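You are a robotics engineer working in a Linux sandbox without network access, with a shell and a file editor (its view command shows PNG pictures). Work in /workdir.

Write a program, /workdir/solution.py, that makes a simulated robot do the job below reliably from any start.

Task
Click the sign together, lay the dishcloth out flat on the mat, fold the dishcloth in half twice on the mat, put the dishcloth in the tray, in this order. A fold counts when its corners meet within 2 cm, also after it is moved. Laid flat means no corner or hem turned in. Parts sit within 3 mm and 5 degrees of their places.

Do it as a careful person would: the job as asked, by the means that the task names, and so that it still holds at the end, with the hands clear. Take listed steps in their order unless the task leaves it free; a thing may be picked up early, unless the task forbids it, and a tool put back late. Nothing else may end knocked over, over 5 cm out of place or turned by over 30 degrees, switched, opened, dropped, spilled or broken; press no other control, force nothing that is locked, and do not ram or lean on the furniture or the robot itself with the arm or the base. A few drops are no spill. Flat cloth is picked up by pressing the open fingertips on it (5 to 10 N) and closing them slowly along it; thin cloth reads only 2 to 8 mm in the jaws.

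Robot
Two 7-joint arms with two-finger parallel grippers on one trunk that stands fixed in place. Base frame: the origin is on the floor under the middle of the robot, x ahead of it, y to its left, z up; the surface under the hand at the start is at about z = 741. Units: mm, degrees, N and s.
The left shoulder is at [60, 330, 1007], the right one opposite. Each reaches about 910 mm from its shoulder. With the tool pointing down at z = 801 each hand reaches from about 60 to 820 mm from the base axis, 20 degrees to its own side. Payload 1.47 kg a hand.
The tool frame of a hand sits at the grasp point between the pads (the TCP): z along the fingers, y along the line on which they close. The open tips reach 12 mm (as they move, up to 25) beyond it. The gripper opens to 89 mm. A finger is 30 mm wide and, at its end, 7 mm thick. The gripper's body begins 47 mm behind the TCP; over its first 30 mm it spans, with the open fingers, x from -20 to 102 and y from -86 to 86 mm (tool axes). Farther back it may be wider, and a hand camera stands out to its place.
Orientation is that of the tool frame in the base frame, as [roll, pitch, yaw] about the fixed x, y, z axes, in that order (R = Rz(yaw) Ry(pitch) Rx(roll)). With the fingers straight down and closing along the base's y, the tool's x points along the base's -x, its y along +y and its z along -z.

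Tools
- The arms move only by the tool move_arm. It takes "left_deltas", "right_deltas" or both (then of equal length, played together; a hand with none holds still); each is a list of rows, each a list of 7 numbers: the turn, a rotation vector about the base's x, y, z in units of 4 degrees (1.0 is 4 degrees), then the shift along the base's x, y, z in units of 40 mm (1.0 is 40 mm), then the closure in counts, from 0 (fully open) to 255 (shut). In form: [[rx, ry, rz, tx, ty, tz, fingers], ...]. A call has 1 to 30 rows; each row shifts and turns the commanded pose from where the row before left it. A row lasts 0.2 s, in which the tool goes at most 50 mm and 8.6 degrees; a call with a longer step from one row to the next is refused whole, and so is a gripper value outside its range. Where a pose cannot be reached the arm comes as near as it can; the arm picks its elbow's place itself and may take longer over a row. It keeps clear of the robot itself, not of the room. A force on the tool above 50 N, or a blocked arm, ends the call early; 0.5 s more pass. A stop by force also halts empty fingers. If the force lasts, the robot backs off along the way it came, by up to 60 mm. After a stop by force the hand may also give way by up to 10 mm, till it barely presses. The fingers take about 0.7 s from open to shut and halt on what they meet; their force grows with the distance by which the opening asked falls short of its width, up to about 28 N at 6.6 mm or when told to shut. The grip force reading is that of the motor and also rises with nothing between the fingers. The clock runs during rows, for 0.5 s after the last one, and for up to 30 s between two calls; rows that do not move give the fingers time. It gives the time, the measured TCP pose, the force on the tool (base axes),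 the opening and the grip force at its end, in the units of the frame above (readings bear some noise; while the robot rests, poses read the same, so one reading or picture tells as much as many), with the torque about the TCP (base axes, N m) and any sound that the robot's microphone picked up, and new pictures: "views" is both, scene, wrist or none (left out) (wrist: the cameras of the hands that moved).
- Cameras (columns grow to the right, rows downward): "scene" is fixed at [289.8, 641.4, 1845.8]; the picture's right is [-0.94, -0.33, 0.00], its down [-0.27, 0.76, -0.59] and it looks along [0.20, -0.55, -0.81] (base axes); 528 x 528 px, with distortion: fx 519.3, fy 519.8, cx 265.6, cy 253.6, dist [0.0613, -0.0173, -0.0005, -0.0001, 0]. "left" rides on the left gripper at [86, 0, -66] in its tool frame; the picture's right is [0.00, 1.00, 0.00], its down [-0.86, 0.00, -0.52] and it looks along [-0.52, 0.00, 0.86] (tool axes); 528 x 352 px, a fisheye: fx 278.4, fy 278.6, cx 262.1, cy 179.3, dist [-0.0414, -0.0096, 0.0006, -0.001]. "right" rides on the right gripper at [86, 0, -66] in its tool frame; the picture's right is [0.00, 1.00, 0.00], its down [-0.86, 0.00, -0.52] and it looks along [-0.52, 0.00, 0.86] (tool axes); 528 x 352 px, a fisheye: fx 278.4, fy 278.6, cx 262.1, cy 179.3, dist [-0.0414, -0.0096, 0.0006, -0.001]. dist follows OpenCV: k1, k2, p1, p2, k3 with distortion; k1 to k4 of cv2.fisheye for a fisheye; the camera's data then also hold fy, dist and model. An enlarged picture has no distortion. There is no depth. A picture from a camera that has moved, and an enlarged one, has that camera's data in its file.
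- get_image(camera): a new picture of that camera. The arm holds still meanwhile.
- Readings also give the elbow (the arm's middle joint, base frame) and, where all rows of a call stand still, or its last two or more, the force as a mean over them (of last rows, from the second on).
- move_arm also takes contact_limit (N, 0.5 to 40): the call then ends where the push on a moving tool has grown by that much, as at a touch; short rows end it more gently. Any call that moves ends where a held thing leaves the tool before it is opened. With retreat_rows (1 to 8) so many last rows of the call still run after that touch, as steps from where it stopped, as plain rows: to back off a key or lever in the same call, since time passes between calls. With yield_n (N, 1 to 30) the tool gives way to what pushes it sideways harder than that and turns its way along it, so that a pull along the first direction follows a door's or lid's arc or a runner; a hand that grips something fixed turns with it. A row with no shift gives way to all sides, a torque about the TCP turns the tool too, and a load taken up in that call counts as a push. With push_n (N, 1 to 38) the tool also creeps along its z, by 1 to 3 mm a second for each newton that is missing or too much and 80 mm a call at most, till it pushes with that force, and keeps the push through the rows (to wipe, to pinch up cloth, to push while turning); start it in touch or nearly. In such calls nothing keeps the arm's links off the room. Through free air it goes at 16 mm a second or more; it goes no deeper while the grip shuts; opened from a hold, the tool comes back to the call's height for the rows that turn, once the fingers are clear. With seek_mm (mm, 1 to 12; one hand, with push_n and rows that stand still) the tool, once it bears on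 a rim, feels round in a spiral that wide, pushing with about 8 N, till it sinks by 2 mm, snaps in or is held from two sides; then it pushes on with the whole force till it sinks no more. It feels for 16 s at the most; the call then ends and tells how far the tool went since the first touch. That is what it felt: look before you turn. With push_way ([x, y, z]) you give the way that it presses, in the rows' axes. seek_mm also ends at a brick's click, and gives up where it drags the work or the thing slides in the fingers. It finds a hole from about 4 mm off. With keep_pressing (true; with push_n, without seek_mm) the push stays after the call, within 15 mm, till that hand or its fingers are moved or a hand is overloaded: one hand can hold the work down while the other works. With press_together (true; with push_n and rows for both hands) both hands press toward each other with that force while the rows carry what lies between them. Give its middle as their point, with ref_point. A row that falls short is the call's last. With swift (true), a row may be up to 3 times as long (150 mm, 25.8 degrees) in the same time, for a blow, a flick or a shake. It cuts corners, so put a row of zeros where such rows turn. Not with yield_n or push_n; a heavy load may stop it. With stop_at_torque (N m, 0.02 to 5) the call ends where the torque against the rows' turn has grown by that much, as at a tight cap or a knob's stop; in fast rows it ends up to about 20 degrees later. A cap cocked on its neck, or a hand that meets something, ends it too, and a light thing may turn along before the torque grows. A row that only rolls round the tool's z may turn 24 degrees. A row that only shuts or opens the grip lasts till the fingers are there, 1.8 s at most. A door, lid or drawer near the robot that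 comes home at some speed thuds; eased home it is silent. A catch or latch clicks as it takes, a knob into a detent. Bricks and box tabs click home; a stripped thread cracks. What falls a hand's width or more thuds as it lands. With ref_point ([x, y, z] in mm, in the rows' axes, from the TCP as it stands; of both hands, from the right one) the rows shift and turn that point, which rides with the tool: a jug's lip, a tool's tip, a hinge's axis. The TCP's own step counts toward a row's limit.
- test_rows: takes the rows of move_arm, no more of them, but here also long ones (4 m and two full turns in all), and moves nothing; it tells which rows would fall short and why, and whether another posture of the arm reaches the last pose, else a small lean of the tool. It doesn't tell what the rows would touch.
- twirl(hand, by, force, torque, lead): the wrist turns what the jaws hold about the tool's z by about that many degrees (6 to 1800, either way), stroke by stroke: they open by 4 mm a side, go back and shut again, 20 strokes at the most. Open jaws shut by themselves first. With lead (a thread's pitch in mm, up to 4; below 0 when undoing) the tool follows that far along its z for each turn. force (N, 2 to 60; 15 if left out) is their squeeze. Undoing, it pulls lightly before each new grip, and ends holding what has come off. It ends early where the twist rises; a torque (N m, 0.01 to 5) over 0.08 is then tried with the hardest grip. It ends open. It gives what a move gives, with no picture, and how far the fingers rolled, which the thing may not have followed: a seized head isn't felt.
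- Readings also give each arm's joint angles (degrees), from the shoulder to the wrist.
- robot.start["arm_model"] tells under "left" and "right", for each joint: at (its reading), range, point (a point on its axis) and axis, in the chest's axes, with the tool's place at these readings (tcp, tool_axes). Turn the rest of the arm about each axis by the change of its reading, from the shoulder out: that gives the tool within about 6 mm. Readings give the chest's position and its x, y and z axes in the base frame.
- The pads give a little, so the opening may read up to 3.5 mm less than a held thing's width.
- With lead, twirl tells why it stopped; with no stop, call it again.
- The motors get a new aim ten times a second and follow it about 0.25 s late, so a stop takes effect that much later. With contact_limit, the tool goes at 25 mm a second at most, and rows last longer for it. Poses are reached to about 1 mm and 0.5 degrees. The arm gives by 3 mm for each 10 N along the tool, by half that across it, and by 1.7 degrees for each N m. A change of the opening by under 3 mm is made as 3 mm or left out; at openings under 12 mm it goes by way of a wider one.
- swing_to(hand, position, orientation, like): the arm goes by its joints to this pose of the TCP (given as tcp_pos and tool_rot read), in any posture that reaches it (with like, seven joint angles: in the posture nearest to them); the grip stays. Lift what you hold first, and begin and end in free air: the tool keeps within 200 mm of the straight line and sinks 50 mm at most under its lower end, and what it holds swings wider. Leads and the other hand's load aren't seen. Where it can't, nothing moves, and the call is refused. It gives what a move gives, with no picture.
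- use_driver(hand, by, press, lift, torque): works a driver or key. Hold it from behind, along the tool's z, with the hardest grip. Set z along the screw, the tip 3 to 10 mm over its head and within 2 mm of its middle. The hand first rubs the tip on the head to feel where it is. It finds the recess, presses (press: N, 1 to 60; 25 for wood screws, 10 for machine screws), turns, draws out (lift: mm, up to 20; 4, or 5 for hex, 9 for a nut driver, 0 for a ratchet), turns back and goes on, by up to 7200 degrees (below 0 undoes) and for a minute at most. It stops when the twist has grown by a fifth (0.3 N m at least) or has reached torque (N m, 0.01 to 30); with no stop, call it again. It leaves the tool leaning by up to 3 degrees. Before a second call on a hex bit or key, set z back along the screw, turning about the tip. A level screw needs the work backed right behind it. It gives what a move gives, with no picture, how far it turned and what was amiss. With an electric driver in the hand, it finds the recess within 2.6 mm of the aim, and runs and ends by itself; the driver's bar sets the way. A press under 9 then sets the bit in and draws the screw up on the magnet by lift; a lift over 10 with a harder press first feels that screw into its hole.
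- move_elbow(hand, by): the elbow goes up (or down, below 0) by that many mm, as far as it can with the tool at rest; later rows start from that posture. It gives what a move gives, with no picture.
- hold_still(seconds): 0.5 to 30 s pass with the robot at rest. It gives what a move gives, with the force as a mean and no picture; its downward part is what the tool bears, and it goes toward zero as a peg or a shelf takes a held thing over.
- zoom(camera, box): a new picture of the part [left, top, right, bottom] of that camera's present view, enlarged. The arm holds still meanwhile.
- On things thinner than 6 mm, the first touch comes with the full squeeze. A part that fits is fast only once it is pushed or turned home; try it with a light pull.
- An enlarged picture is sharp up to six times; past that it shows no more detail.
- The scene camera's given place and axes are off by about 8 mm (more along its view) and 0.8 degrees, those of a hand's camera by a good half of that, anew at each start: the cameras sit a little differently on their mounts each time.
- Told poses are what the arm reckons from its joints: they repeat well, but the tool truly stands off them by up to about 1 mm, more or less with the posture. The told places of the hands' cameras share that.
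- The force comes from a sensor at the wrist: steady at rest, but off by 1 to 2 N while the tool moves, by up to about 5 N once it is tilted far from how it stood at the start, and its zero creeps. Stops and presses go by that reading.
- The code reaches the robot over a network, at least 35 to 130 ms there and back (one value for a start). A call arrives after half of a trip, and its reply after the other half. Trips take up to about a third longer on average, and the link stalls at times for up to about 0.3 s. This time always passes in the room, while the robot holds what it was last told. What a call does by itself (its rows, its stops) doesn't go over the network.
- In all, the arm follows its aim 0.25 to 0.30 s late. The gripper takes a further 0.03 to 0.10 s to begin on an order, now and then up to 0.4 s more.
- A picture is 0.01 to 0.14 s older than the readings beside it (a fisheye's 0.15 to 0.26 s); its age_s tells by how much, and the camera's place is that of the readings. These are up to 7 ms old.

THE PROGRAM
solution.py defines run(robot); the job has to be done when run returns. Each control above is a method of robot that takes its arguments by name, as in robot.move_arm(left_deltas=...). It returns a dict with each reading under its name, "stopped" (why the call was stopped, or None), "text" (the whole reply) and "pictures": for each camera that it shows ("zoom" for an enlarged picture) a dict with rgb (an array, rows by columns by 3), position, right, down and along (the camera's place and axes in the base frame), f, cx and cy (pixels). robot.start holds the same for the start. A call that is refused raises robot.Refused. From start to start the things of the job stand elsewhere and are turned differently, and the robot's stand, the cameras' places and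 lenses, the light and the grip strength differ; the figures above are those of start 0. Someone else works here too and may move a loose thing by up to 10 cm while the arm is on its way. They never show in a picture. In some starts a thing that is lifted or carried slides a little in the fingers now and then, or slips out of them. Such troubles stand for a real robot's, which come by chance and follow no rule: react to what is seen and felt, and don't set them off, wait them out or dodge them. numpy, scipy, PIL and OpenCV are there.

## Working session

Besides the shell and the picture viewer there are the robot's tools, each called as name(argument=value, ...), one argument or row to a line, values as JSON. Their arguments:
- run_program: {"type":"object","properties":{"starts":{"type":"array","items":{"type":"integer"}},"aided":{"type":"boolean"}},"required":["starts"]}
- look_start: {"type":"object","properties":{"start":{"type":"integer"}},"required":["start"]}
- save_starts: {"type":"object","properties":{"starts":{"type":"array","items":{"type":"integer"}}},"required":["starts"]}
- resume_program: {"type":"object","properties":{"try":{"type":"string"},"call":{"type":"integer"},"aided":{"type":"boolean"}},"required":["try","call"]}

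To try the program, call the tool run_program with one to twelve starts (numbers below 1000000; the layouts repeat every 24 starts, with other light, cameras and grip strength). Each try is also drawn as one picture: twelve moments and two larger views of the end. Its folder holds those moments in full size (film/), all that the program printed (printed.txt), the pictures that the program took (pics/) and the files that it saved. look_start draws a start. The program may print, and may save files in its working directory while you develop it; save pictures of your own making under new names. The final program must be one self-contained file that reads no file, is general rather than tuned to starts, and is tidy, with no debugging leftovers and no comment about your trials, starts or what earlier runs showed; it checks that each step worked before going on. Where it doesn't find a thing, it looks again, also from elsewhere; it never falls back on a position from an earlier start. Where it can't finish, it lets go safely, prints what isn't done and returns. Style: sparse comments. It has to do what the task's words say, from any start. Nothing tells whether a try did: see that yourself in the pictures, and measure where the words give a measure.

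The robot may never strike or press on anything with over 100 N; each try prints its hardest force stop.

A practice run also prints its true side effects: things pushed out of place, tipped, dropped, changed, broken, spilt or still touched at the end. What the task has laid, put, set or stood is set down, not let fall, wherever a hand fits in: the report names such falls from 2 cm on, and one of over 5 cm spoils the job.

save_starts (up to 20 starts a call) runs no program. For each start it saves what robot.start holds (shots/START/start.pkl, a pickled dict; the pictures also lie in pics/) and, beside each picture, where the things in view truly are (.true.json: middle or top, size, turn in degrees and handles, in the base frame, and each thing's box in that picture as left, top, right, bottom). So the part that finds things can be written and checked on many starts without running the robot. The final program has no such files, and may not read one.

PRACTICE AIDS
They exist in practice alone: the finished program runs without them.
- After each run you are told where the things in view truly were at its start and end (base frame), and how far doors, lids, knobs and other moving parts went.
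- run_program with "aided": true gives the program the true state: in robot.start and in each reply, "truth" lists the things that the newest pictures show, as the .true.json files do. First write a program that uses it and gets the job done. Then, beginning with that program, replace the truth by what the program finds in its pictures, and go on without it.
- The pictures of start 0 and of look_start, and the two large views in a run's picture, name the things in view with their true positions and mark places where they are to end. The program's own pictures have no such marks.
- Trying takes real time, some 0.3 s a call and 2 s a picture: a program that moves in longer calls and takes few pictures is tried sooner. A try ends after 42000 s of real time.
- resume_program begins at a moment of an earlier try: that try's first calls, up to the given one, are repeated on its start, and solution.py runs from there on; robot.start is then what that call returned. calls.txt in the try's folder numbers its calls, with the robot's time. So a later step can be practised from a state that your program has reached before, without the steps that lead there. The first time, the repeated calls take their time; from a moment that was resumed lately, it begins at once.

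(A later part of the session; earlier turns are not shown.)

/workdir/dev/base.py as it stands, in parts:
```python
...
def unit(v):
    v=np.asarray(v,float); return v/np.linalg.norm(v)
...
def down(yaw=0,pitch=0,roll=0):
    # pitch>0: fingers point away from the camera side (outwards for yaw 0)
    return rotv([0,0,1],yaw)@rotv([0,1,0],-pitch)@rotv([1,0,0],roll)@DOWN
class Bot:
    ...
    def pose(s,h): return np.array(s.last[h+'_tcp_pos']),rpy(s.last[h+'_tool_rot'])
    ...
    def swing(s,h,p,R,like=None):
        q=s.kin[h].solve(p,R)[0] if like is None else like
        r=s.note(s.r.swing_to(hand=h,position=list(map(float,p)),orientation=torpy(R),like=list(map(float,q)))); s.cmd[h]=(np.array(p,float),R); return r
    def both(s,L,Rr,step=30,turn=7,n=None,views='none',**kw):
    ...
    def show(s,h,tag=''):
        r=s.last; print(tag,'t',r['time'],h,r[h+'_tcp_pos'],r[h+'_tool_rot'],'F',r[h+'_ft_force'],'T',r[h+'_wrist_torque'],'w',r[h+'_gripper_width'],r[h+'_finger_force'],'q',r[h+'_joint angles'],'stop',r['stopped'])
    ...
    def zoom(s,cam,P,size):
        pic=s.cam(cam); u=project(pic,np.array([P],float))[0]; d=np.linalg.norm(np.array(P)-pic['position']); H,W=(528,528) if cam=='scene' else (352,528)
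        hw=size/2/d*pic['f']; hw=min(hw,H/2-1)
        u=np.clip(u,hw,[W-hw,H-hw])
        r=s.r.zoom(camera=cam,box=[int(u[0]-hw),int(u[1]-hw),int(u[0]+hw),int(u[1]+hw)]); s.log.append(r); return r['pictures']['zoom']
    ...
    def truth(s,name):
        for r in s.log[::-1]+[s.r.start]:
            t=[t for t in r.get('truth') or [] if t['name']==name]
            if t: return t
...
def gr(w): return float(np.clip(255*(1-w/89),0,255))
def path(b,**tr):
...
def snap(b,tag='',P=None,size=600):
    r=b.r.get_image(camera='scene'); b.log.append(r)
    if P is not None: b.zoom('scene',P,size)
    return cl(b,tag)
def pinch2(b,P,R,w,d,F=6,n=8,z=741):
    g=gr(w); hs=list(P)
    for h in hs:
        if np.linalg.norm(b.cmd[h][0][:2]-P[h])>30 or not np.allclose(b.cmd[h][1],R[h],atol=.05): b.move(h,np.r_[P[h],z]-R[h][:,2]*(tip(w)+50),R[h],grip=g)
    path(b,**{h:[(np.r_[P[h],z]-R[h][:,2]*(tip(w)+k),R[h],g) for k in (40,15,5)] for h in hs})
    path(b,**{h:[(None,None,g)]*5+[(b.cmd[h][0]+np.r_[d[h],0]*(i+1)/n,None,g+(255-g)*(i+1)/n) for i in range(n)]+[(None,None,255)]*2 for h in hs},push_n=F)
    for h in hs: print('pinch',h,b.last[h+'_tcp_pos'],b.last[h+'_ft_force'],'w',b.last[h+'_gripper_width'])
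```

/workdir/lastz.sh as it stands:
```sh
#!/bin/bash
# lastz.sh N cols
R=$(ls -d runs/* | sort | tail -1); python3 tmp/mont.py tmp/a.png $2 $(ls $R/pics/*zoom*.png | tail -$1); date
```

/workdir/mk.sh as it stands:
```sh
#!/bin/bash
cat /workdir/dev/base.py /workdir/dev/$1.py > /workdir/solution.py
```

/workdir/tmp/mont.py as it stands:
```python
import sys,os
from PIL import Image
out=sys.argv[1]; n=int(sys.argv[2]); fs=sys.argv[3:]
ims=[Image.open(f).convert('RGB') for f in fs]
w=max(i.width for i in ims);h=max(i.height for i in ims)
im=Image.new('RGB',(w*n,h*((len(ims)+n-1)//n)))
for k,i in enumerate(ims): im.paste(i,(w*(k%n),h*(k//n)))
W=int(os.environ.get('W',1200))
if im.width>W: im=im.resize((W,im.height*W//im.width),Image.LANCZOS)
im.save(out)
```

View /workdir/tmp/a.png

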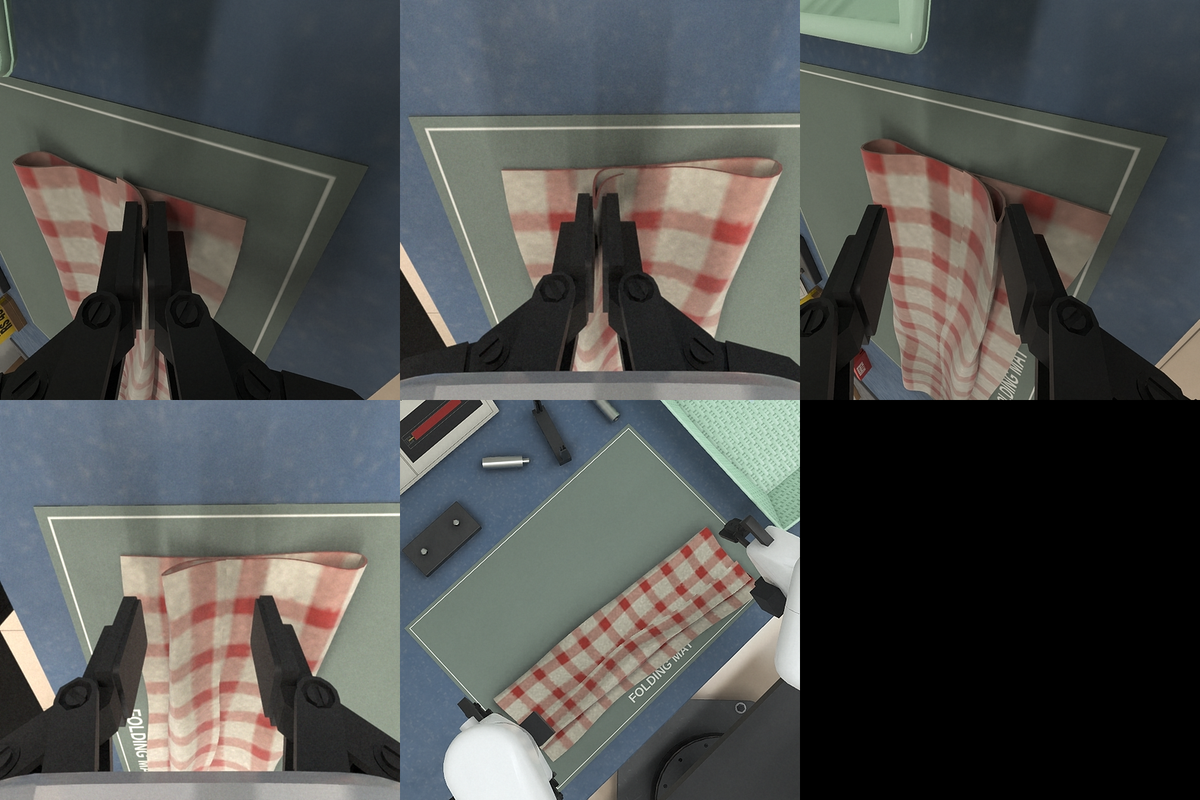

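```bash
cd /workdir; cat > dev/e7.py <<'E'
def run(robot):
    b=Bot(robot)
    C=snap(b,'start'); M=np.array(b.truth('mat')[0]['top'])
    NR,FR,FL,NL=C[:,:2]
    w=44; inset=10
    ex=unit(FR-NR+FL-NL); ey=unit(NL-NR)
    P={'right':NR+ex*(w/2+inset)+ey*25,'left':NL+ex*(w/2+inset)-ey*25}
    R={'right':down(90),'left':down(-90)}
    for h in R: b.swing(h,[*P[h],850],R[h])
    pinch2(b,P,R,w,{h:ex*w/2 for h in P})
    S={h:b.cmd[h][0] for h in P}
    def go(pts,**kw): path(b,**{h:[(S[h]+np.r_[ex*x,z],None,255) for x,z in pts] for h in P},**kw)
    L=282-54
    # lift
    go([(0,20*i) for i in range(1,13)]+[(0,245)]*3)
    snap(b,'hang',M+[-100,0,100],700)
    x0=-54
    go([(x0*i/4,245) for i in range(1,5)]+[(x0,245)]*3)
    snap(b,'hang2')
    pts=[(x0+141*t,245-(245-(L-141))*t) for t in np.arange(1,15)/14]
    go(pts); snap(b,'half',M+[-100,0,0],700)
    for h in P: b.zoom(h,b.pose(h)[0]-[0,0,90],300)
    C=snap(b,'half')
    xe=((C[1]+C[2])[:2]/2-(S['left']+S['right'])[:2]/2)@ex+54
    x1,z1=pts[-1]
    go([(x1+(xe-x1)*np.sin(t*np.pi/2),4+(z1-4)*np.cos(t*np.pi/2)) for t in np.arange(1,13)/12])
    snap(b,'end')
    for h in P: b.zoom(h,b.pose(h)[0]-[0,0,20],130)
    path(b,**{h:[(b.cmd[h][0]+np.r_[-ex*x/2,z],None,gr(x)) for x,z in ((10,0),(20,0),(30,0),(40,0),(46,0),(46,0))] for h in P})
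    snap(b,'open')
    for h in P: b.zoom(h,b.pose(h)[0]-[0,0,20],130)
    path(b,**{h:[(b.cmd[h][0]+[0,0,z],None,None) for z in (10,25,50,80,110)] for h in P})
    b.both(([300,550,1000],None,0),([300,-500,1000],None,0))
    C=snap(b,'done',M,600); print(C[1]-C[0],C[2]-C[3])
E
./mk.sh e7
```

```text
(no output)
```

resume_program(
  try="007_start12",
  call=15,
  aided=true,
)

```text
start 12: the program ran to its end; ended at 69 s after 31 calls; force stops 0; side effects: none; picture: runs/011_start12/film.png
truly, at the start (base frame, mm): card frame middle [670.0, -179.0, 768.0], turned 164.0 degrees; offer card middle [667.0, 197.0, 778.0], turned -78.0 degrees; header clip middle [578.0, 326.0, 755.0], turned 92.0 degrees; sign post middle [657.0, -271.0, 749.0], turned -3.0 degrees; sign post middle [686.0, -101.0, 749.0], turned -130.0 degrees; dishcloth middle [389.0, 295.0, 738.0], its own corners [[229.0, 465.0, 707.0], [228.0, 188.0, 672.0], [565.0, 133.0, 742.0], [595.0, 389.0, 745.0]], 91% lying open; mat top [440.0, -50.0, 741.0], turned -90.0 degrees; show tray top [509.0, -455.0, 744.0], turned -94.0 degrees; card block middle [665.0, 196.0, 750.0], turned -78.0 degrees; sign foot middle [665.0, 50.0, 752.0], turned -90.0 degrees; tray middle [509.0, -455.0, 771.0], turned -94.0 degrees
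truly, at the end (base frame, mm): card frame middle [670.0, -179.0, 768.0], turned 164.0 degrees; offer card middle [667.0, 197.0, 778.0], turned -78.0 degrees; header clip middle [578.0, 326.0, 755.0], turned 92.0 degrees; sign post middle [657.0, -271.0, 749.0], turned -3.0 degrees; sign post middle [686.0, -101.0, 749.0], turned -130.0 degrees; dishcloth middle [350.0, -42.0, 745.0], its own corners [[287.0, -245.0, 744.0], [281.0, -233.0, 742.0], [285.0, 160.0, 742.0], [306.0, 150.0, 744.0]], 53% lying open; mat top [440.0, -50.0, 741.0], turned -90.0 degrees; show tray top [509.0, -455.0, 744.0], turned -94.0 degrees; tray middle [509.0, -455.0, 771.0], turned -94.0 degrees
start t 35.1 cloth [[292, -247, 742], [573, -251, 742], [584, 148, 742], [306, 155, 742]] 1.0 744.0 w 88.7 88.4 {}
pinch right [346.7, -223.3, 767.5] [-0.1, 0.1, 2.6] w 2.4
pinch left [358.7, 128.3, 767.4] [-1.9, -0.7, 5.1] w 2.4
hang t 50.8 cloth [[335, -248, 973], [332, -241, 756], [349, 156, 757], [351, 152, 968]] 0.11 1002.0 w 2.4 2.4 {}
hang2 t 53.0 cloth [[281, -247, 973], [283, -240, 756], [305, 157, 757], [297, 154, 968]] 0.1 1002.0 w 2.4 2.4 {}
half t 57.3 cloth [[422, -249, 815], [301, -235, 742], [287, 160, 742], [438, 151, 810]] 0.6 844.0 w 2.4 2.4 {}
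half t 57.3 cloth [[422, -249, 815], [301, -235, 742], [287, 160, 742], [438, 151, 810]] 0.6 844.0 w 2.4 2.4 {}
end t 61.6 cloth [[326, -246, 743], [301, -235, 742], [288, 161, 742], [336, 152, 745]] 0.51 761.0 w 2.4 2.4 {}
open t 63.6 cloth [[287, -245, 743], [281, -233, 742], [285, 160, 742], [307, 150, 744]] 0.53 760.0 w 46.2 45.9 {}
done t 69.1 cloth [[287, -245, 744], [281, -233, 742], [285, 160, 742], [306, 150, 744]] 0.53 760.0 w 88.4 88.7 {}
[-6. 12. -2.] [-21.  10.  -2.]
```

```bash
cd /workdir; ./lastz.sh 9 3
```

```text
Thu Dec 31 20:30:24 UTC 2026
```

View /workdir/tmp/a.png

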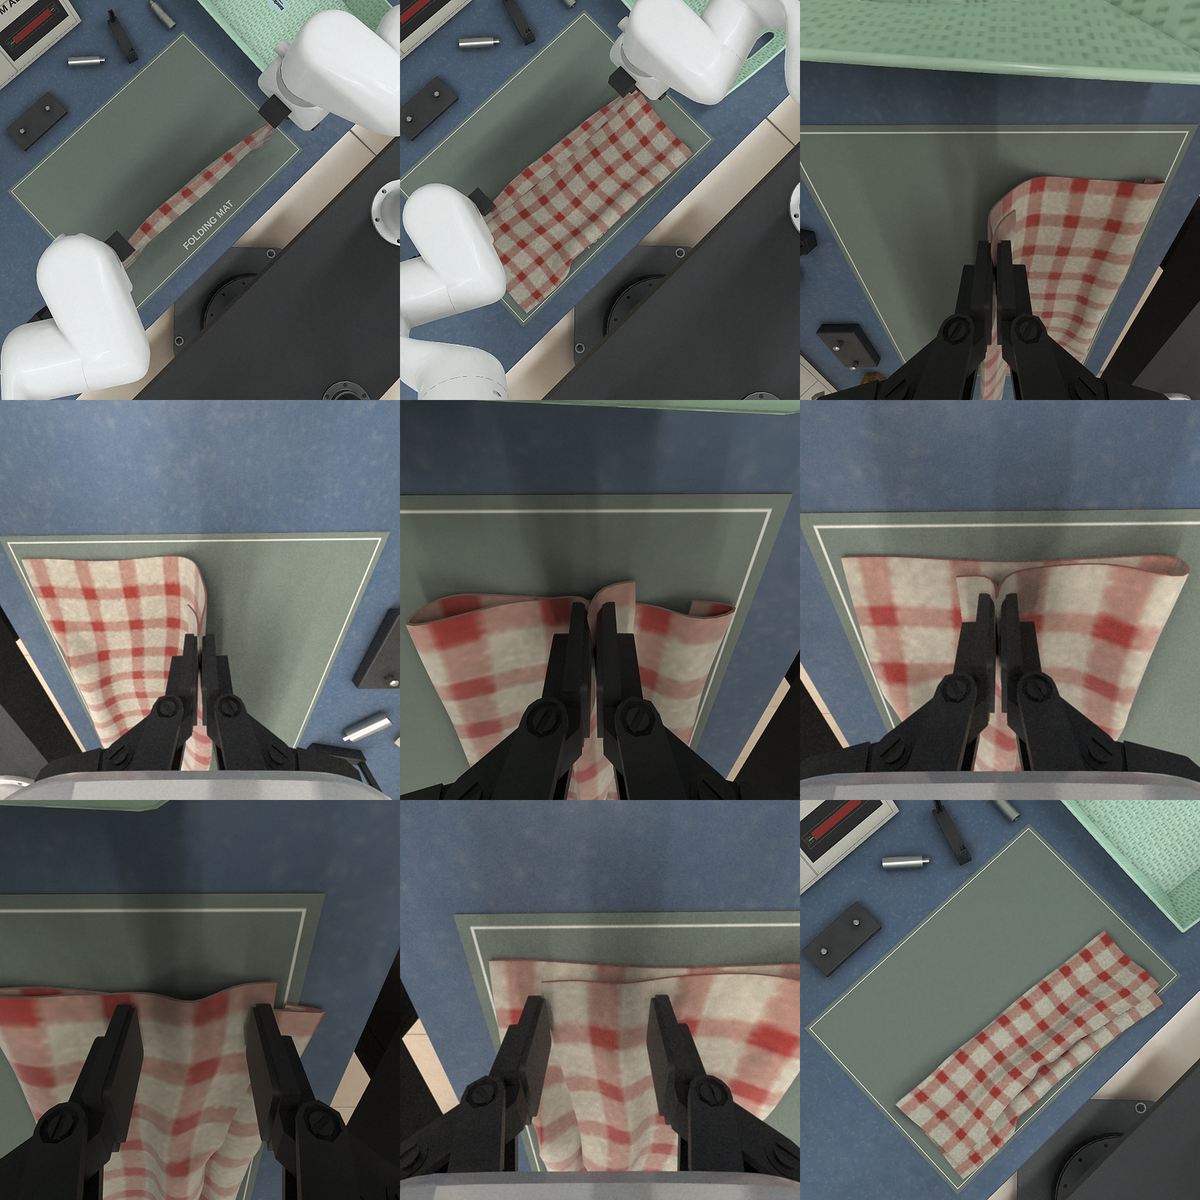

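```bash
cd /workdir; tail -2 runs/011_start12/calls.txt; cat > dev/e8.py <<'E'
def run(robot):
    b=Bot(robot)
    C=snap(b,'start'); M=np.array(b.truth('mat')[0]['top'])
    h='left'; w=50; inset=18
    ey=np.array([0,1.]); E=np.array([358,155.])
    P={h:E-ey*(w/2+inset)}
    R={h:down(180)}
    b.swing(h,[*P[h],850],R[h])
    pinch2(b,P,R,w,{h:-ey*w/2})
    b.zoom(h,b.pose(h)[0]-[0,0,20],160)
    S=b.cmd[h][0]
    def go(pts,**kw): path(b,**{h:[(S+np.r_[ey*x,z],None,255) for x,z in pts]},**kw)
    L=400-w-inset
    go([(0,20*i) for i in range(1,18)]+[(25*i,350) for i in range(1,6)]+[(125,350)]*3)
    snap(b,'hang',M+[-100,100,100],600)
    b.swing('right',[400,-200,950],down(90,50)); b.zoom('right',S+[0,100,180],500)
    pts=[(125-60*t,350-45*t) for t in np.arange(1,7)/6]+[(65-173*t,305-173*t) for t in np.arange(1,15)/14]
    go(pts); snap(b,'half',M+[-100,100,0],500); b.zoom('right',S+[0,-50,50],400)
    C=snap(b,'half')
    xe=((C[0]+C[1])[:2]/2-S[:2])@ey-w-inset
    x1,z1=pts[-1]
    go([(x1+(xe-x1)*np.sin(t*np.pi/2),10+(z1-10)*np.cos(t*np.pi/2)) for t in np.arange(1,13)/12])
    snap(b,'end')
    b.zoom(h,b.pose(h)[0]-[0,0,20],160)
    path(b,**{h:[(b.cmd[h][0]+np.r_[ey*x/2,z],None,gr(x)) for x,z in ((10,0),(20,0),(30,0),(40,0),(50,0),(50,0))]})
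    snap(b,'open')
    path(b,**{h:[(b.cmd[h][0]+[0,0,z],None,None) for z in (10,25,50,80,110)]})
    b.zoom(h,[*E,741],250)
    b.both(([300,550,1000],None,0),([300,-500,1000],None,0))
    C=snap(b,'done',M+[-100,100,0],400)
E
./mk.sh e8
```

```text
45 69.2 s get_image
46 69.2 s zoom
```

resume_program(
  try="011_start12",
  call=46,
  aided=true,
)

```text
start 12: the program ran to its end; ended at 100 s after 28 calls; force stops 0; side effects: none; picture: runs/012_start12/film.png
truly, at the start (base frame, mm): card frame middle [670.0, -179.0, 768.0], turned 164.0 degrees; offer card middle [667.0, 197.0, 778.0], turned -78.0 degrees; header clip middle [578.0, 326.0, 755.0], turned 92.0 degrees; sign post middle [657.0, -271.0, 749.0], turned -3.0 degrees; sign post middle [686.0, -101.0, 749.0], turned -130.0 degrees; dishcloth middle [389.0, 295.0, 738.0], its own corners [[229.0, 465.0, 707.0], [228.0, 188.0, 672.0], [565.0, 133.0, 742.0], [595.0, 389.0, 745.0]], 91% lying open; mat top [440.0, -50.0, 741.0], turned -90.0 degrees; show tray top [509.0, -455.0, 744.0], turned -94.0 degrees; card block middle [665.0, 196.0, 750.0], turned -78.0 degrees; sign foot middle [665.0, 50.0, 752.0], turned -90.0 degrees; tray middle [509.0, -455.0, 771.0], turned -94.0 degrees
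truly, at the end (base frame, mm): card frame middle [670.0, -179.0, 768.0], turned 164.0 degrees; offer card middle [667.0, 197.0, 778.0], turned -78.0 degrees; header clip middle [578.0, 326.0, 755.0], turned 92.0 degrees; sign post middle [657.0, -271.0, 749.0], turned -3.0 degrees; sign post middle [686.0, -101.0, 749.0], turned -130.0 degrees; dishcloth middle [385.0, 142.0, 754.0], its own corners [[334.0, 271.0, 741.0], [407.0, 169.0, 742.0], [380.0, 155.0, 756.0], [314.0, 163.0, 743.0]], 25% lying open; mat top [440.0, -50.0, 741.0], turned -90.0 degrees; show tray top [509.0, -455.0, 744.0], turned -94.0 degrees; tray middle [509.0, -455.0, 771.0], turned -94.0 degrees
start t 69.2 cloth [[287, -245, 744], [281, -233, 742], [285, 160, 742], [306, 150, 744]] 0.53 760.0 w 88.4 88.7 {}
pinch left [358.9, 87.7, 768.5] [-0.6, 2.2, 7.2] w 10.9
hang t 81.5 cloth [[317, 237, 750], [411, 136, 742], [406, 255, 912], [311, 207, 1073]] 0.14 1107.0 w 10.9 88.7 {}
half t 88.7 cloth [[340, 239, 744], [407, 136, 742], [381, 111, 767], [311, -25, 854]] 0.3 888.0 w 10.9 88.7 {}
half t 88.7 cloth [[340, 239, 744], [407, 136, 742], [381, 111, 767], [311, -25, 854]] 0.3 888.0 w 10.9 88.7 {}
end t 92.0 cloth [[335, 237, 742], [406, 136, 742], [381, 114, 744], [313, 109, 745]] 0.25 779.0 w 10.9 88.7 {}
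open t 94.0 cloth [[333, 269, 741], [407, 168, 742], [379, 148, 748], [313, 146, 744]] 0.26 781.0 w 50.3 88.7 {}
done t 99.5 cloth [[334, 271, 741], [407, 169, 742], [380, 155, 756], [314, 163, 743]] 0.25 790.0 w 88.7 88.7 {}
```

```bash
cd /workdir; ./lastz.sh 8 4
```

```text
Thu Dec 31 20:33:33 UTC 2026
```

View /workdir/tmp/a.png

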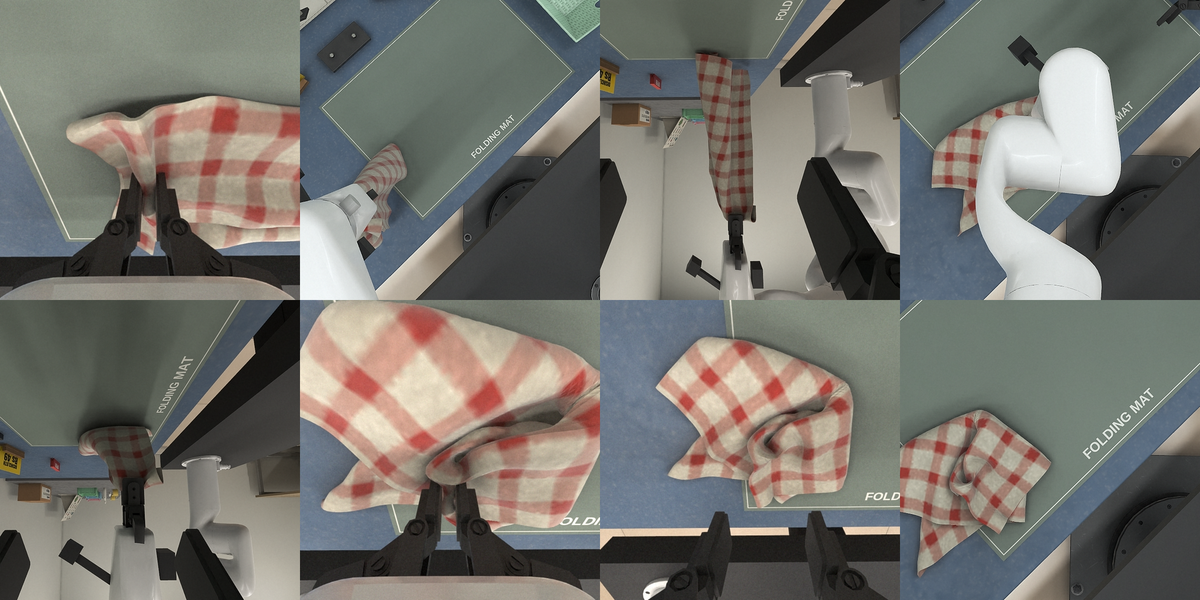

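```bash
cd /workdir; cat > dev/e9.py <<'E'
def run(robot):
    b=Bot(robot)
    C=snap(b,'start'); M=np.array(b.truth('mat')[0]['top'])
    NR,FR,FL,NL=C[:,:2]
    w=50
    ex=unit(FR-NR+FL-NL); ey=unit(NL-NR+FL-FR)
    P={'right':(NR+FR)/2+ey*22,'left':(NL+FL)/2-ey*22}
    R={'right':down(90),'left':down(-90)}
    for h in R: b.swing(h,[*P[h],850],R[h])
    pinch2(b,P,R,w,{h:ex*0 for h in P})
    S={h:b.cmd[h][0] for h in P}
    def go(pts,**kw): path(b,**{h:[(S[h]+np.r_[ex*x,z],None,255) for x,z in pts] for h in P},**kw)
    L=141-w/2
    go([(0,15*i) for i in range(1,10)]+[(-20*i,135) for i in range(1,8)]+[(-140,135)]*2)
    snap(b,'hang')
    for h in P: b.zoom(h,b.pose(h)[0]-[0,0,90],300)
    go([(-140+70*t,135-45*t) for t in np.arange(1,8)/7]+[(-70+100*t,90-85*t) for t in np.arange(1,11)/10])
    snap(b,'end')
    for h in P: b.zoom(h,b.pose(h)[0]-[0,0,20],200)
    path(b,**{h:[(b.cmd[h][0]+np.r_[ex*x/2,z],None,gr(x)) for x,z in ((10,0),(20,0),(30,0),(40,0),(46,0),(46,0))] for h in P})
    snap(b,'open')
    path(b,**{h:[(b.cmd[h][0]+[0,0,z],None,None) for z in (10,25,50,80,110)] for h in P})
    for h in P: b.zoom(h,b.pose(h)[0]-[50,0,130],250)
    b.both(([300,550,1000],None,0),([300,-500,1000],None,0))
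    C=snap(b,'done',M,600); print(C[1]-C[0],C[2]-C[3])
E
./mk.sh e9
```

```text
(no output)
```

resume_program(
  try="007_start12",
  call=15,
  aided=true,
)

```text
start 12: the program ran to its end; ended at 64 s after 24 calls; force stops 0; side effects: none; picture: runs/013_start12/film.png
truly, at the start (base frame, mm): card frame middle [670.0, -179.0, 768.0], turned 164.0 degrees; offer card middle [667.0, 197.0, 778.0], turned -78.0 degrees; header clip middle [578.0, 326.0, 755.0], turned 92.0 degrees; sign post middle [657.0, -271.0, 749.0], turned -3.0 degrees; sign post middle [686.0, -101.0, 749.0], turned -130.0 degrees; dishcloth middle [389.0, 295.0, 738.0], its own corners [[229.0, 465.0, 707.0], [228.0, 188.0, 672.0], [565.0, 133.0, 742.0], [595.0, 389.0, 745.0]], 91% lying open; mat top [440.0, -50.0, 741.0], turned -90.0 degrees; show tray top [509.0, -455.0, 744.0], turned -94.0 degrees; card block middle [665.0, 196.0, 750.0], turned -78.0 degrees; sign foot middle [665.0, 50.0, 752.0], turned -90.0 degrees; tray middle [509.0, -455.0, 771.0], turned -94.0 degrees
truly, at the end (base frame, mm): card frame middle [670.0, -179.0, 768.0], turned 164.0 degrees; offer card middle [667.0, 197.0, 778.0], turned -78.0 degrees; header clip middle [578.0, 326.0, 755.0], turned 92.0 degrees; sign post middle [657.0, -271.0, 749.0], turned -3.0 degrees; sign post middle [686.0, -101.0, 749.0], turned -130.0 degrees; dishcloth middle [413.0, -44.0, 743.0], its own corners [[341.0, -250.0, 743.0], [343.0, -243.0, 742.0], [355.0, 155.0, 742.0], [350.0, 151.0, 743.0]], 53% lying open; mat top [440.0, -50.0, 741.0], turned -90.0 degrees; show tray top [509.0, -455.0, 744.0], turned -94.0 degrees; tray middle [509.0, -455.0, 771.0], turned -94.0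 degrees
start t 35.1 cloth [[292, -247, 742], [573, -251, 742], [584, 148, 742], [306, 155, 742]] 1.0 744.0 w 88.7 88.4 {}
pinch right [434.0, -226.4, 767.2] [-1.1, 0.5, 6.4] w 2.4
pinch left [445.9, 129.1, 767.3] [0.6, -0.1, 7.0] w 2.4
hang t 51.6 cloth [[286, -251, 753], [289, -244, 752], [301, 155, 752], [300, 151, 749]] 0.11 891.0 w 2.4 2.4 {}
end t 56.1 cloth [[342, -251, 743], [344, -243, 742], [357, 156, 742], [351, 151, 743]] 0.5 762.0 w 2.4 2.4 {}
open t 58.1 cloth [[341, -250, 743], [343, -243, 742], [355, 155, 742], [350, 151, 743]] 0.53 755.0 w 45.6 45.9 {}
done t 64.2 cloth [[341, -250, 743], [343, -243, 742], [355, 155, 742], [350, 151, 743]] 0.53 755.0 w 88.7 88.7 {}
[ 2.  7. -1.] [ 5.  4. -1.]
```

```bash
cd /workdir; ./lastz.sh 7 4; tail -1 $(ls -d runs/* | tail -1)/calls.txt
```

```text
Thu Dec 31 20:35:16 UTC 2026
39 64.4 s zoom
```

View /workdir/tmp/a.png

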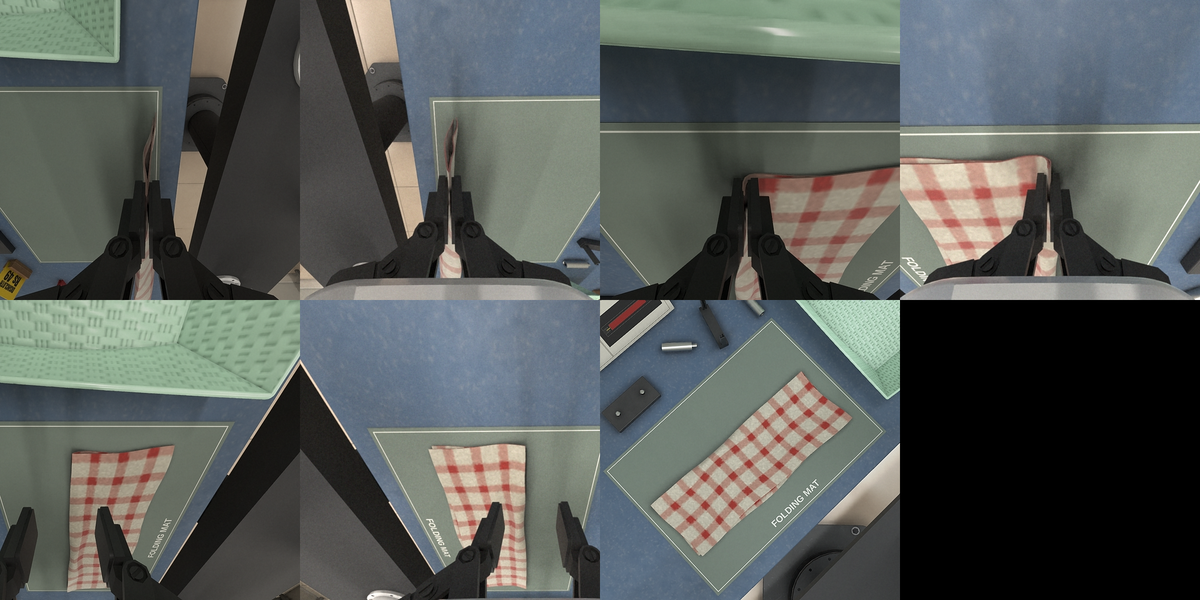

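```bash
cd /workdir; cat > dev/e10.py <<'E'
def run(robot):
    b=Bot(robot)
    C=snap(b,'start'); M=np.array(b.truth('mat')[0]['top'])
    h='right'
    b.swing(h,[400,-50,850],down(0))
    b.swing('left',[330,200,850],down(-90,45))
    for w,inset,F,n,yy in [(50,22,6,8,0),(70,22,9,12,0),(85,22,6,14,0),(70,22,14,12,0),(70,60,9,12,0)]:
        C=snap(b,'cfg %s'%((w,inset,F,n),))
        A=(C[0]+C[1])[:2]/2; B=(C[2]+C[3])[:2]/2; ey=unit(B-A); ex=np.array([ey[1],-ey[0]])
        P={h:(A+B)/2+ex*inset}
        pinch2(b,P,{h:down(0)},w,{h:ex*0},F=F,n=n,z=743)
        b.zoom(h,b.pose(h)[0]-[0,0,20],120)
        p=b.cmd[h][0]
        path(b,**{h:[(p+[0,0,z],None,255) for z in (10,20,30,30)]}); print('  lifted w',b.last[h+'_gripper_width'])
        b.zoom(h,b.pose(h)[0]-[0,0,30],120)
        path(b,**{h:[(p+[0,0,z],None,255) for z in (15,3)]})
        path(b,**{h:[(None,None,gr(w*x/8)) for x in range(1,9)]+[(None,None,gr(w+4))]*2},push_n=3)
        path(b,**{h:[(p+[0,0,z],None,None) for z in (20,50)]})
    snap(b,'done',M,600)
E
./mk.sh e10
```

```text
(no output)
```

resume_program(
  try="013_start12",
  call=39,
  aided=true,
)

```text
start 12: the program ran to its end; ended at 163 s after 54 calls; force stops 0; side effects: none; picture: runs/014_start12/film.png
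truly, at the start (base frame, mm): card frame middle [670.0, -179.0, 768.0], turned 164.0 degrees; offer card middle [667.0, 197.0, 778.0], turned -78.0 degrees; header clip middle [578.0, 326.0, 755.0], turned 92.0 degrees; sign post middle [657.0, -271.0, 749.0], turned -3.0 degrees; sign post middle [686.0, -101.0, 749.0], turned -130.0 degrees; dishcloth middle [389.0, 295.0, 738.0], its own corners [[229.0, 465.0, 707.0], [228.0, 188.0, 672.0], [565.0, 133.0, 742.0], [595.0, 389.0, 745.0]], 91% lying open; mat top [440.0, -50.0, 741.0], turned -90.0 degrees; show tray top [509.0, -455.0, 744.0], turned -94.0 degrees; card block middle [665.0, 196.0, 750.0], turned -78.0 degrees; sign foot middle [665.0, 50.0, 752.0], turned -90.0 degrees; tray middle [509.0, -455.0, 771.0], turned -94.0 degrees
truly, at the end (base frame, mm): card frame middle [670.0, -179.0, 768.0], turned 164.0 degrees; offer card middle [667.0, 197.0, 778.0], turned -78.0 degrees; header clip middle [578.0, 326.0, 755.0], turned 92.0 degrees; sign post middle [657.0, -271.0, 749.0], turned -3.0 degrees; sign post middle [686.0, -101.0, 749.0], turned -130.0 degrees; dishcloth middle [371.0, -17.0, 748.0], its own corners [[260.0, -141.0, 742.0], [266.0, -131.0, 742.0], [279.0, 105.0, 742.0], [275.0, 82.0, 743.0]], 44% lying open; mat top [440.0, -50.0, 741.0], turned -90.0 degrees; show tray top [509.0, -455.0, 744.0], turned -94.0 degrees; sign foot middle [665.0, 50.0, 752.0], turned -90.0 degrees; card block middle [665.0, 196.0, 750.0], turned -78.0 degrees
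start t 64.4 cloth [[341, -250, 743], [343, -243, 742], [355, 155, 742], [350, 151, 743]] 0.53 755.0 w 88.7 88.7 {}
cfg (50, 22, 6, 8) t 71.7 cloth [[341, -250, 743], [343, -243, 742], [355, 155, 742], [350, 151, 743]] 0.53 755.0 w 88.7 88.7 {}
pinch right [370.5, -46.6, 768.3] [-0.6, -0.7, 6.1] w 4.4
  lifted w 3.1
cfg (70, 22, 9, 12) t 90.4 cloth [[319, -216, 743], [321, -209, 742], [319, 133, 742], [309, 111, 743]] 0.48 769.0 w 88.7 53.7 {}
pinch right [340.1, -43.0, 768.4] [-0.9, -0.8, 9.9] w 4.8
  lifted w 2.0
cfg (85, 22, 6, 14) t 114.5 cloth [[294, -198, 742], [298, -189, 742], [319, 136, 742], [301, 109, 742]] 0.48 777.0 w 88.7 73.4 {}
STOP stopped in row 20 (right hand): the held thing left the tool; the commanded pose is now the measured one
pinch right [326.2, -36.3, 767.5] [0.0, -0.1, 1.7] w 0.0
  lifted w 0.0
cfg (70, 22, 14, 12) t 130.8 cloth [[271, -163, 741], [273, -150, 742], [295, 117, 742], [283, 87, 742]] 0.46 787.0 w 88.7 88.7 {}
pinch right [304.6, -23.9, 766.0] [-0.1, 2.9, 13.3] w 0.0
  lifted w 0.0
cfg (70, 60, 9, 12) t 145.2 cloth [[258, -142, 741], [262, -127, 742], [295, 117, 742], [283, 87, 742]] 0.45 789.0 w 88.7 74.1 {}
pinch right [336.2, -21.9, 769.0] [0.6, 0.2, 8.9] w 6.1
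  lifted w 4.1
done t 162.7 cloth [[260, -141, 742], [266, -131, 742], [279, 105, 742], [275, 82, 743]] 0.44 788.0 w 88.7 73.4 {}
```

```bash
cd /workdir; ./lastz.sh 11 4
```

```text
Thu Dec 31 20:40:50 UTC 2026
```

View /workdir/tmp/a.png

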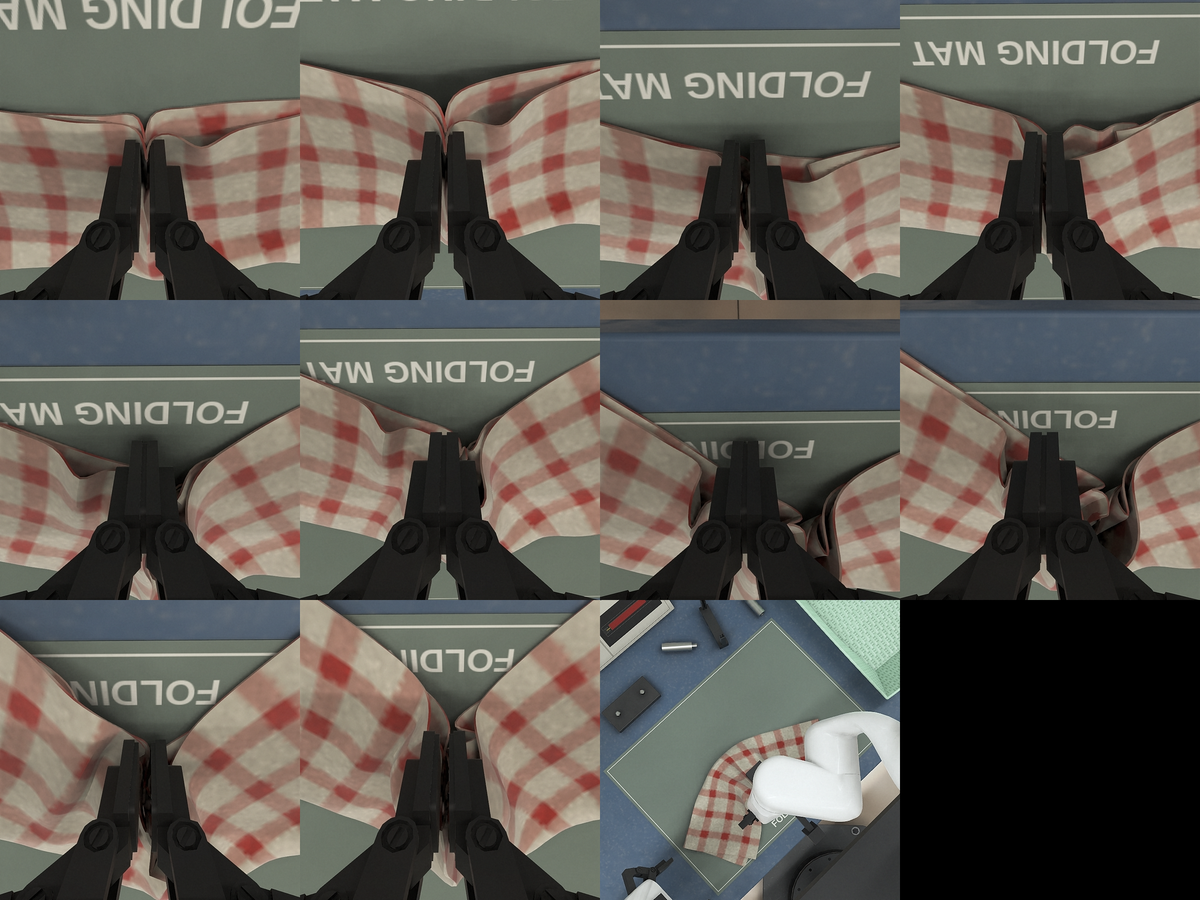

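```bash
cd /workdir; cat > dev/e11.py <<'E'
def run(robot):
    b=Bot(robot)
    C=snap(b,'start'); M=np.array(b.truth('mat')[0]['top'])
    h='right'; w=52
    b.swing(h,[400,-50,850],down(0))
    b.swing('left',[400,330,900],down(-90,50))
    A=(C[0]+C[1])[:2]/2; B=(C[2]+C[3])[:2]/2; ey=unit(B-A); ex=np.array([ey[1],-ey[0]])
    P={h:(A+B)/2+ex*62}
    pinch2(b,P,{h:down(0)},w,{h:ex*0},z=743)
    b.zoom(h,b.pose(h)[0]-[0,0,20],160)
    S=b.cmd[h][0]
    def go(pts,**kw): path(b,**{h:[(S+np.r_[-ey*x,z],None,255) for x,z in pts]},**kw)
    go([(0,15*i) for i in range(1,14)]+[(-20*i,195) for i in range(1,8)]+[(-140,195)]*2)
    snap(b,'hang'); b.zoom('left',b.pose(h)[0]-[0,0,110],300); b.zoom(h,b.pose(h)[0]-[0,0,90],250)
    go([(-140+70*t,195-45*t) for t in np.arange(1,8)/7]+[(-70+160*t,150-143*t) for t in np.arange(1,15)/14])
    snap(b,'end'); b.zoom(h,b.pose(h)[0]-[0,0,20],200)
    path(b,**{h:[(b.cmd[h][0]+np.r_[-ey*x/2,z],None,gr(x)) for x,z in ((10,0),(20,0),(30,0),(40,0),(50,0),(50,0))]})
    path(b,**{h:[(b.cmd[h][0]+[0,0,z],None,None) for z in (10,25,50,80,110)]})
    b.both(([300,550,1000],None,0),([300,-500,1000],None,0))
    C=snap(b,'done',M,400); print(C-C.mean(0))
E
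./mk.sh e11
```

```text
(no output)
```

resume_program(
  try="013_start12",
  call=39,
  aided=true,
)

```text
start 12: the program ran to its end; ended at 100 s after 21 calls; force stops 0; side effects: none; picture: runs/015_start12/film.png
truly, at the start (base frame, mm): card frame middle [670.0, -179.0, 768.0], turned 164.0 degrees; offer card middle [667.0, 197.0, 778.0], turned -78.0 degrees; header clip middle [578.0, 326.0, 755.0], turned 92.0 degrees; sign post middle [657.0, -271.0, 749.0], turned -3.0 degrees; sign post middle [686.0, -101.0, 749.0], turned -130.0 degrees; dishcloth middle [389.0, 295.0, 738.0], its own corners [[229.0, 465.0, 707.0], [228.0, 188.0, 672.0], [565.0, 133.0, 742.0], [595.0, 389.0, 745.0]], 91% lying open; mat top [440.0, -50.0, 741.0], turned -90.0 degrees; show tray top [509.0, -455.0, 744.0], turned -94.0 degrees; card block middle [665.0, 196.0, 750.0], turned -78.0 degrees; sign foot middle [665.0, 50.0, 752.0], turned -90.0 degrees; tray middle [509.0, -455.0, 771.0], turned -94.0 degrees
truly, at the end (base frame, mm): card frame middle [670.0, -179.0, 768.0], turned 164.0 degrees; offer card middle [667.0, 197.0, 778.0], turned -78.0 degrees; header clip middle [578.0, 326.0, 755.0], turned 92.0 degrees; sign post middle [657.0, -271.0, 749.0], turned -3.0 degrees; sign post middle [686.0, -101.0, 749.0], turned -130.0 degrees; dishcloth middle [415.0, -59.0, 745.0], its own corners [[349.0, 24.0, 742.0], [378.0, 46.0, 742.0], [355.0, 47.0, 742.0], [351.0, 43.0, 743.0]], 29% lying open; mat top [440.0, -50.0, 741.0], turned -90.0 degrees; show tray top [509.0, -455.0, 744.0], turned -94.0 degrees; tray middle [509.0, -455.0, 771.0], turned -94.0 degrees
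start t 64.4 cloth [[341, -250, 743], [343, -243, 742], [355, 155, 742], [350, 151, 743]] 0.53 755.0 w 88.7 88.7 {}
pinch right [410.2, -47.1, 767.8] [0.0, 0.2, 6.9] w 5.4
hang t 87.6 cloth [[357, 86, 756], [384, 84, 748], [363, 90, 750], [359, 97, 758]] 0.07 955.0 w 88.7 3.7 {}
end t 92.7 cloth [[349, 24, 742], [378, 46, 742], [355, 46, 742], [351, 43, 743]] 0.26 771.0 w 88.7 3.7 {}
done t 99.7 cloth [[349, 24, 742], [378, 46, 742], [355, 47, 742], [351, 43, 743]] 0.29 762.0 w 88.7 88.4 {}
[[ -9.25 -16.    -0.25]
 [ 19.75   6.    -0.25]
 [ -3.25   7.    -0.25]
 [ -7.25   3.     0.75]]
```

```bash
cd /workdir; ./lastz.sh 5 5;  tail -1 $(ls -d runs/* | tail -1)/calls.txt
```

```text
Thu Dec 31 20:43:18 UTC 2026
60 99.8 s zoom
```

View /workdir/tmp/a.png

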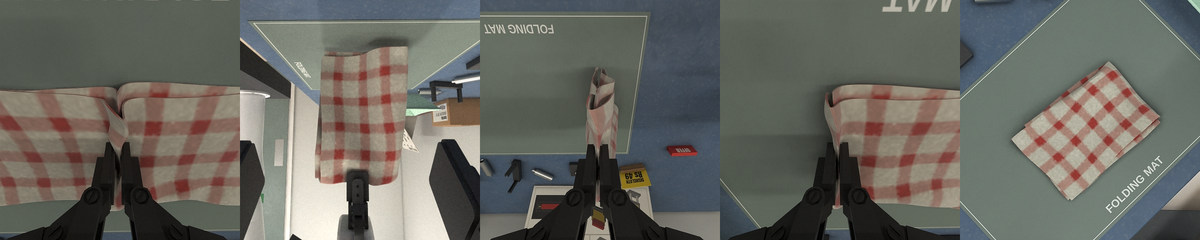

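```bash
cd /workdir; cat >> dev/base.py <<'E'
def foldmid(b,P,R,u,half,end,w=50,z=741,F=6,tag='',rel=4,lead=(70,45),clear=15,n=8):
    # u: lay direction; end: where the crease ends up, along u from the pinch
    pinch2(b,P,R,w,{h:u*0 for h in P},z=z,F=F,n=n)
    for h in P: b.zoom(h,b.pose(h)[0]-[0,0,20],130)
    S={h:b.cmd[h][0] for h in P}
    def go(pts,**kw): path(b,**{h:[(S[h]+np.r_[u*x,z],None,255) for x,z in pts] for h in P},**kw)
    H=half-w/2+clear; H2=H-lead[1]; run=H2*1.1; x0=end-w/2-run-lead[0]
    go([(0,H*t) for t in np.arange(1,13)/12]+[(x0*t,H) for t in np.arange(1,9)/8]+[(x0,H)]*3)
    snap(b,tag+' hang')
    for h in P: b.zoom(h,b.pose(h)[0]-[0,0,70],200)
    go([(x0+lead[0]*t,H-lead[1]*t) for t in np.arange(1,8)/7]+[(x0+lead[0]+run*t,H2-(H2-rel)*t) for t in np.arange(1,15)/14])
    snap(b,tag+' end')
    path(b,**{h:[(b.cmd[h][0]+np.r_[u*x/2,0],None,gr(x)) for x in (10,20,30,40,50,50)]+[(b.cmd[h][0]+np.r_[u*25,z],None,None) for z in (10,25,50,80,110)] for h in P})
    return snap(b,tag+' done')
def spread(C): return max(np.linalg.norm(a-c) for a in C for c in C)
E
cat > dev/e12.py <<'E'
def run(robot):
    b=Bot(robot)
    C=snap(b,'start'); M=np.array(b.truth('mat')[0]['top'])
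    NR,FR,FL,NL=C[:,:2]
    ex=unit(FR-NR+FL-NL); ey=unit(NL-NR+FL-FR)
    P={'right':(NR+NL)/2+ex*22,'left':(FR+FL)/2-ex*22}
    R={'right':down(0),'left':down(0)}
    for h in R: b.swing(h,[*P[h],850],R[h]); b.show(h)
    C=foldmid(b,P,R,-ey,200,100,tag='f1'); print(C[0]-C[3],C[1]-C[2])
    b.both(([400,300,950],None,0),([300,-300,950],None,0))
    snap(b,'f1',M,450)
    N=(C[0]+C[3])[:2]/2; F=(C[1]+C[2])[:2]/2; ex=unit(F-N); ey=np.array([-ex[1],ex[0]])
    P={'left':(N+F)/2-ey*22,'right':(N+F)/2-ey*172}
    R={'right':down(90),'left':down(-90)}
    for h in R: b.swing(h,[*P[h],850],R[h]); b.show(h)
    C=foldmid(b,P,R,ex,141,70,z=743,tag='f2',rel=7); print(C-C.mean(0),spread(C))
    b.both(([300,550,1000],None,0),([300,-500,1000],None,0))
    snap(b,'done',M,350)
E
./mk.sh e12
```

```text
(no output)
```

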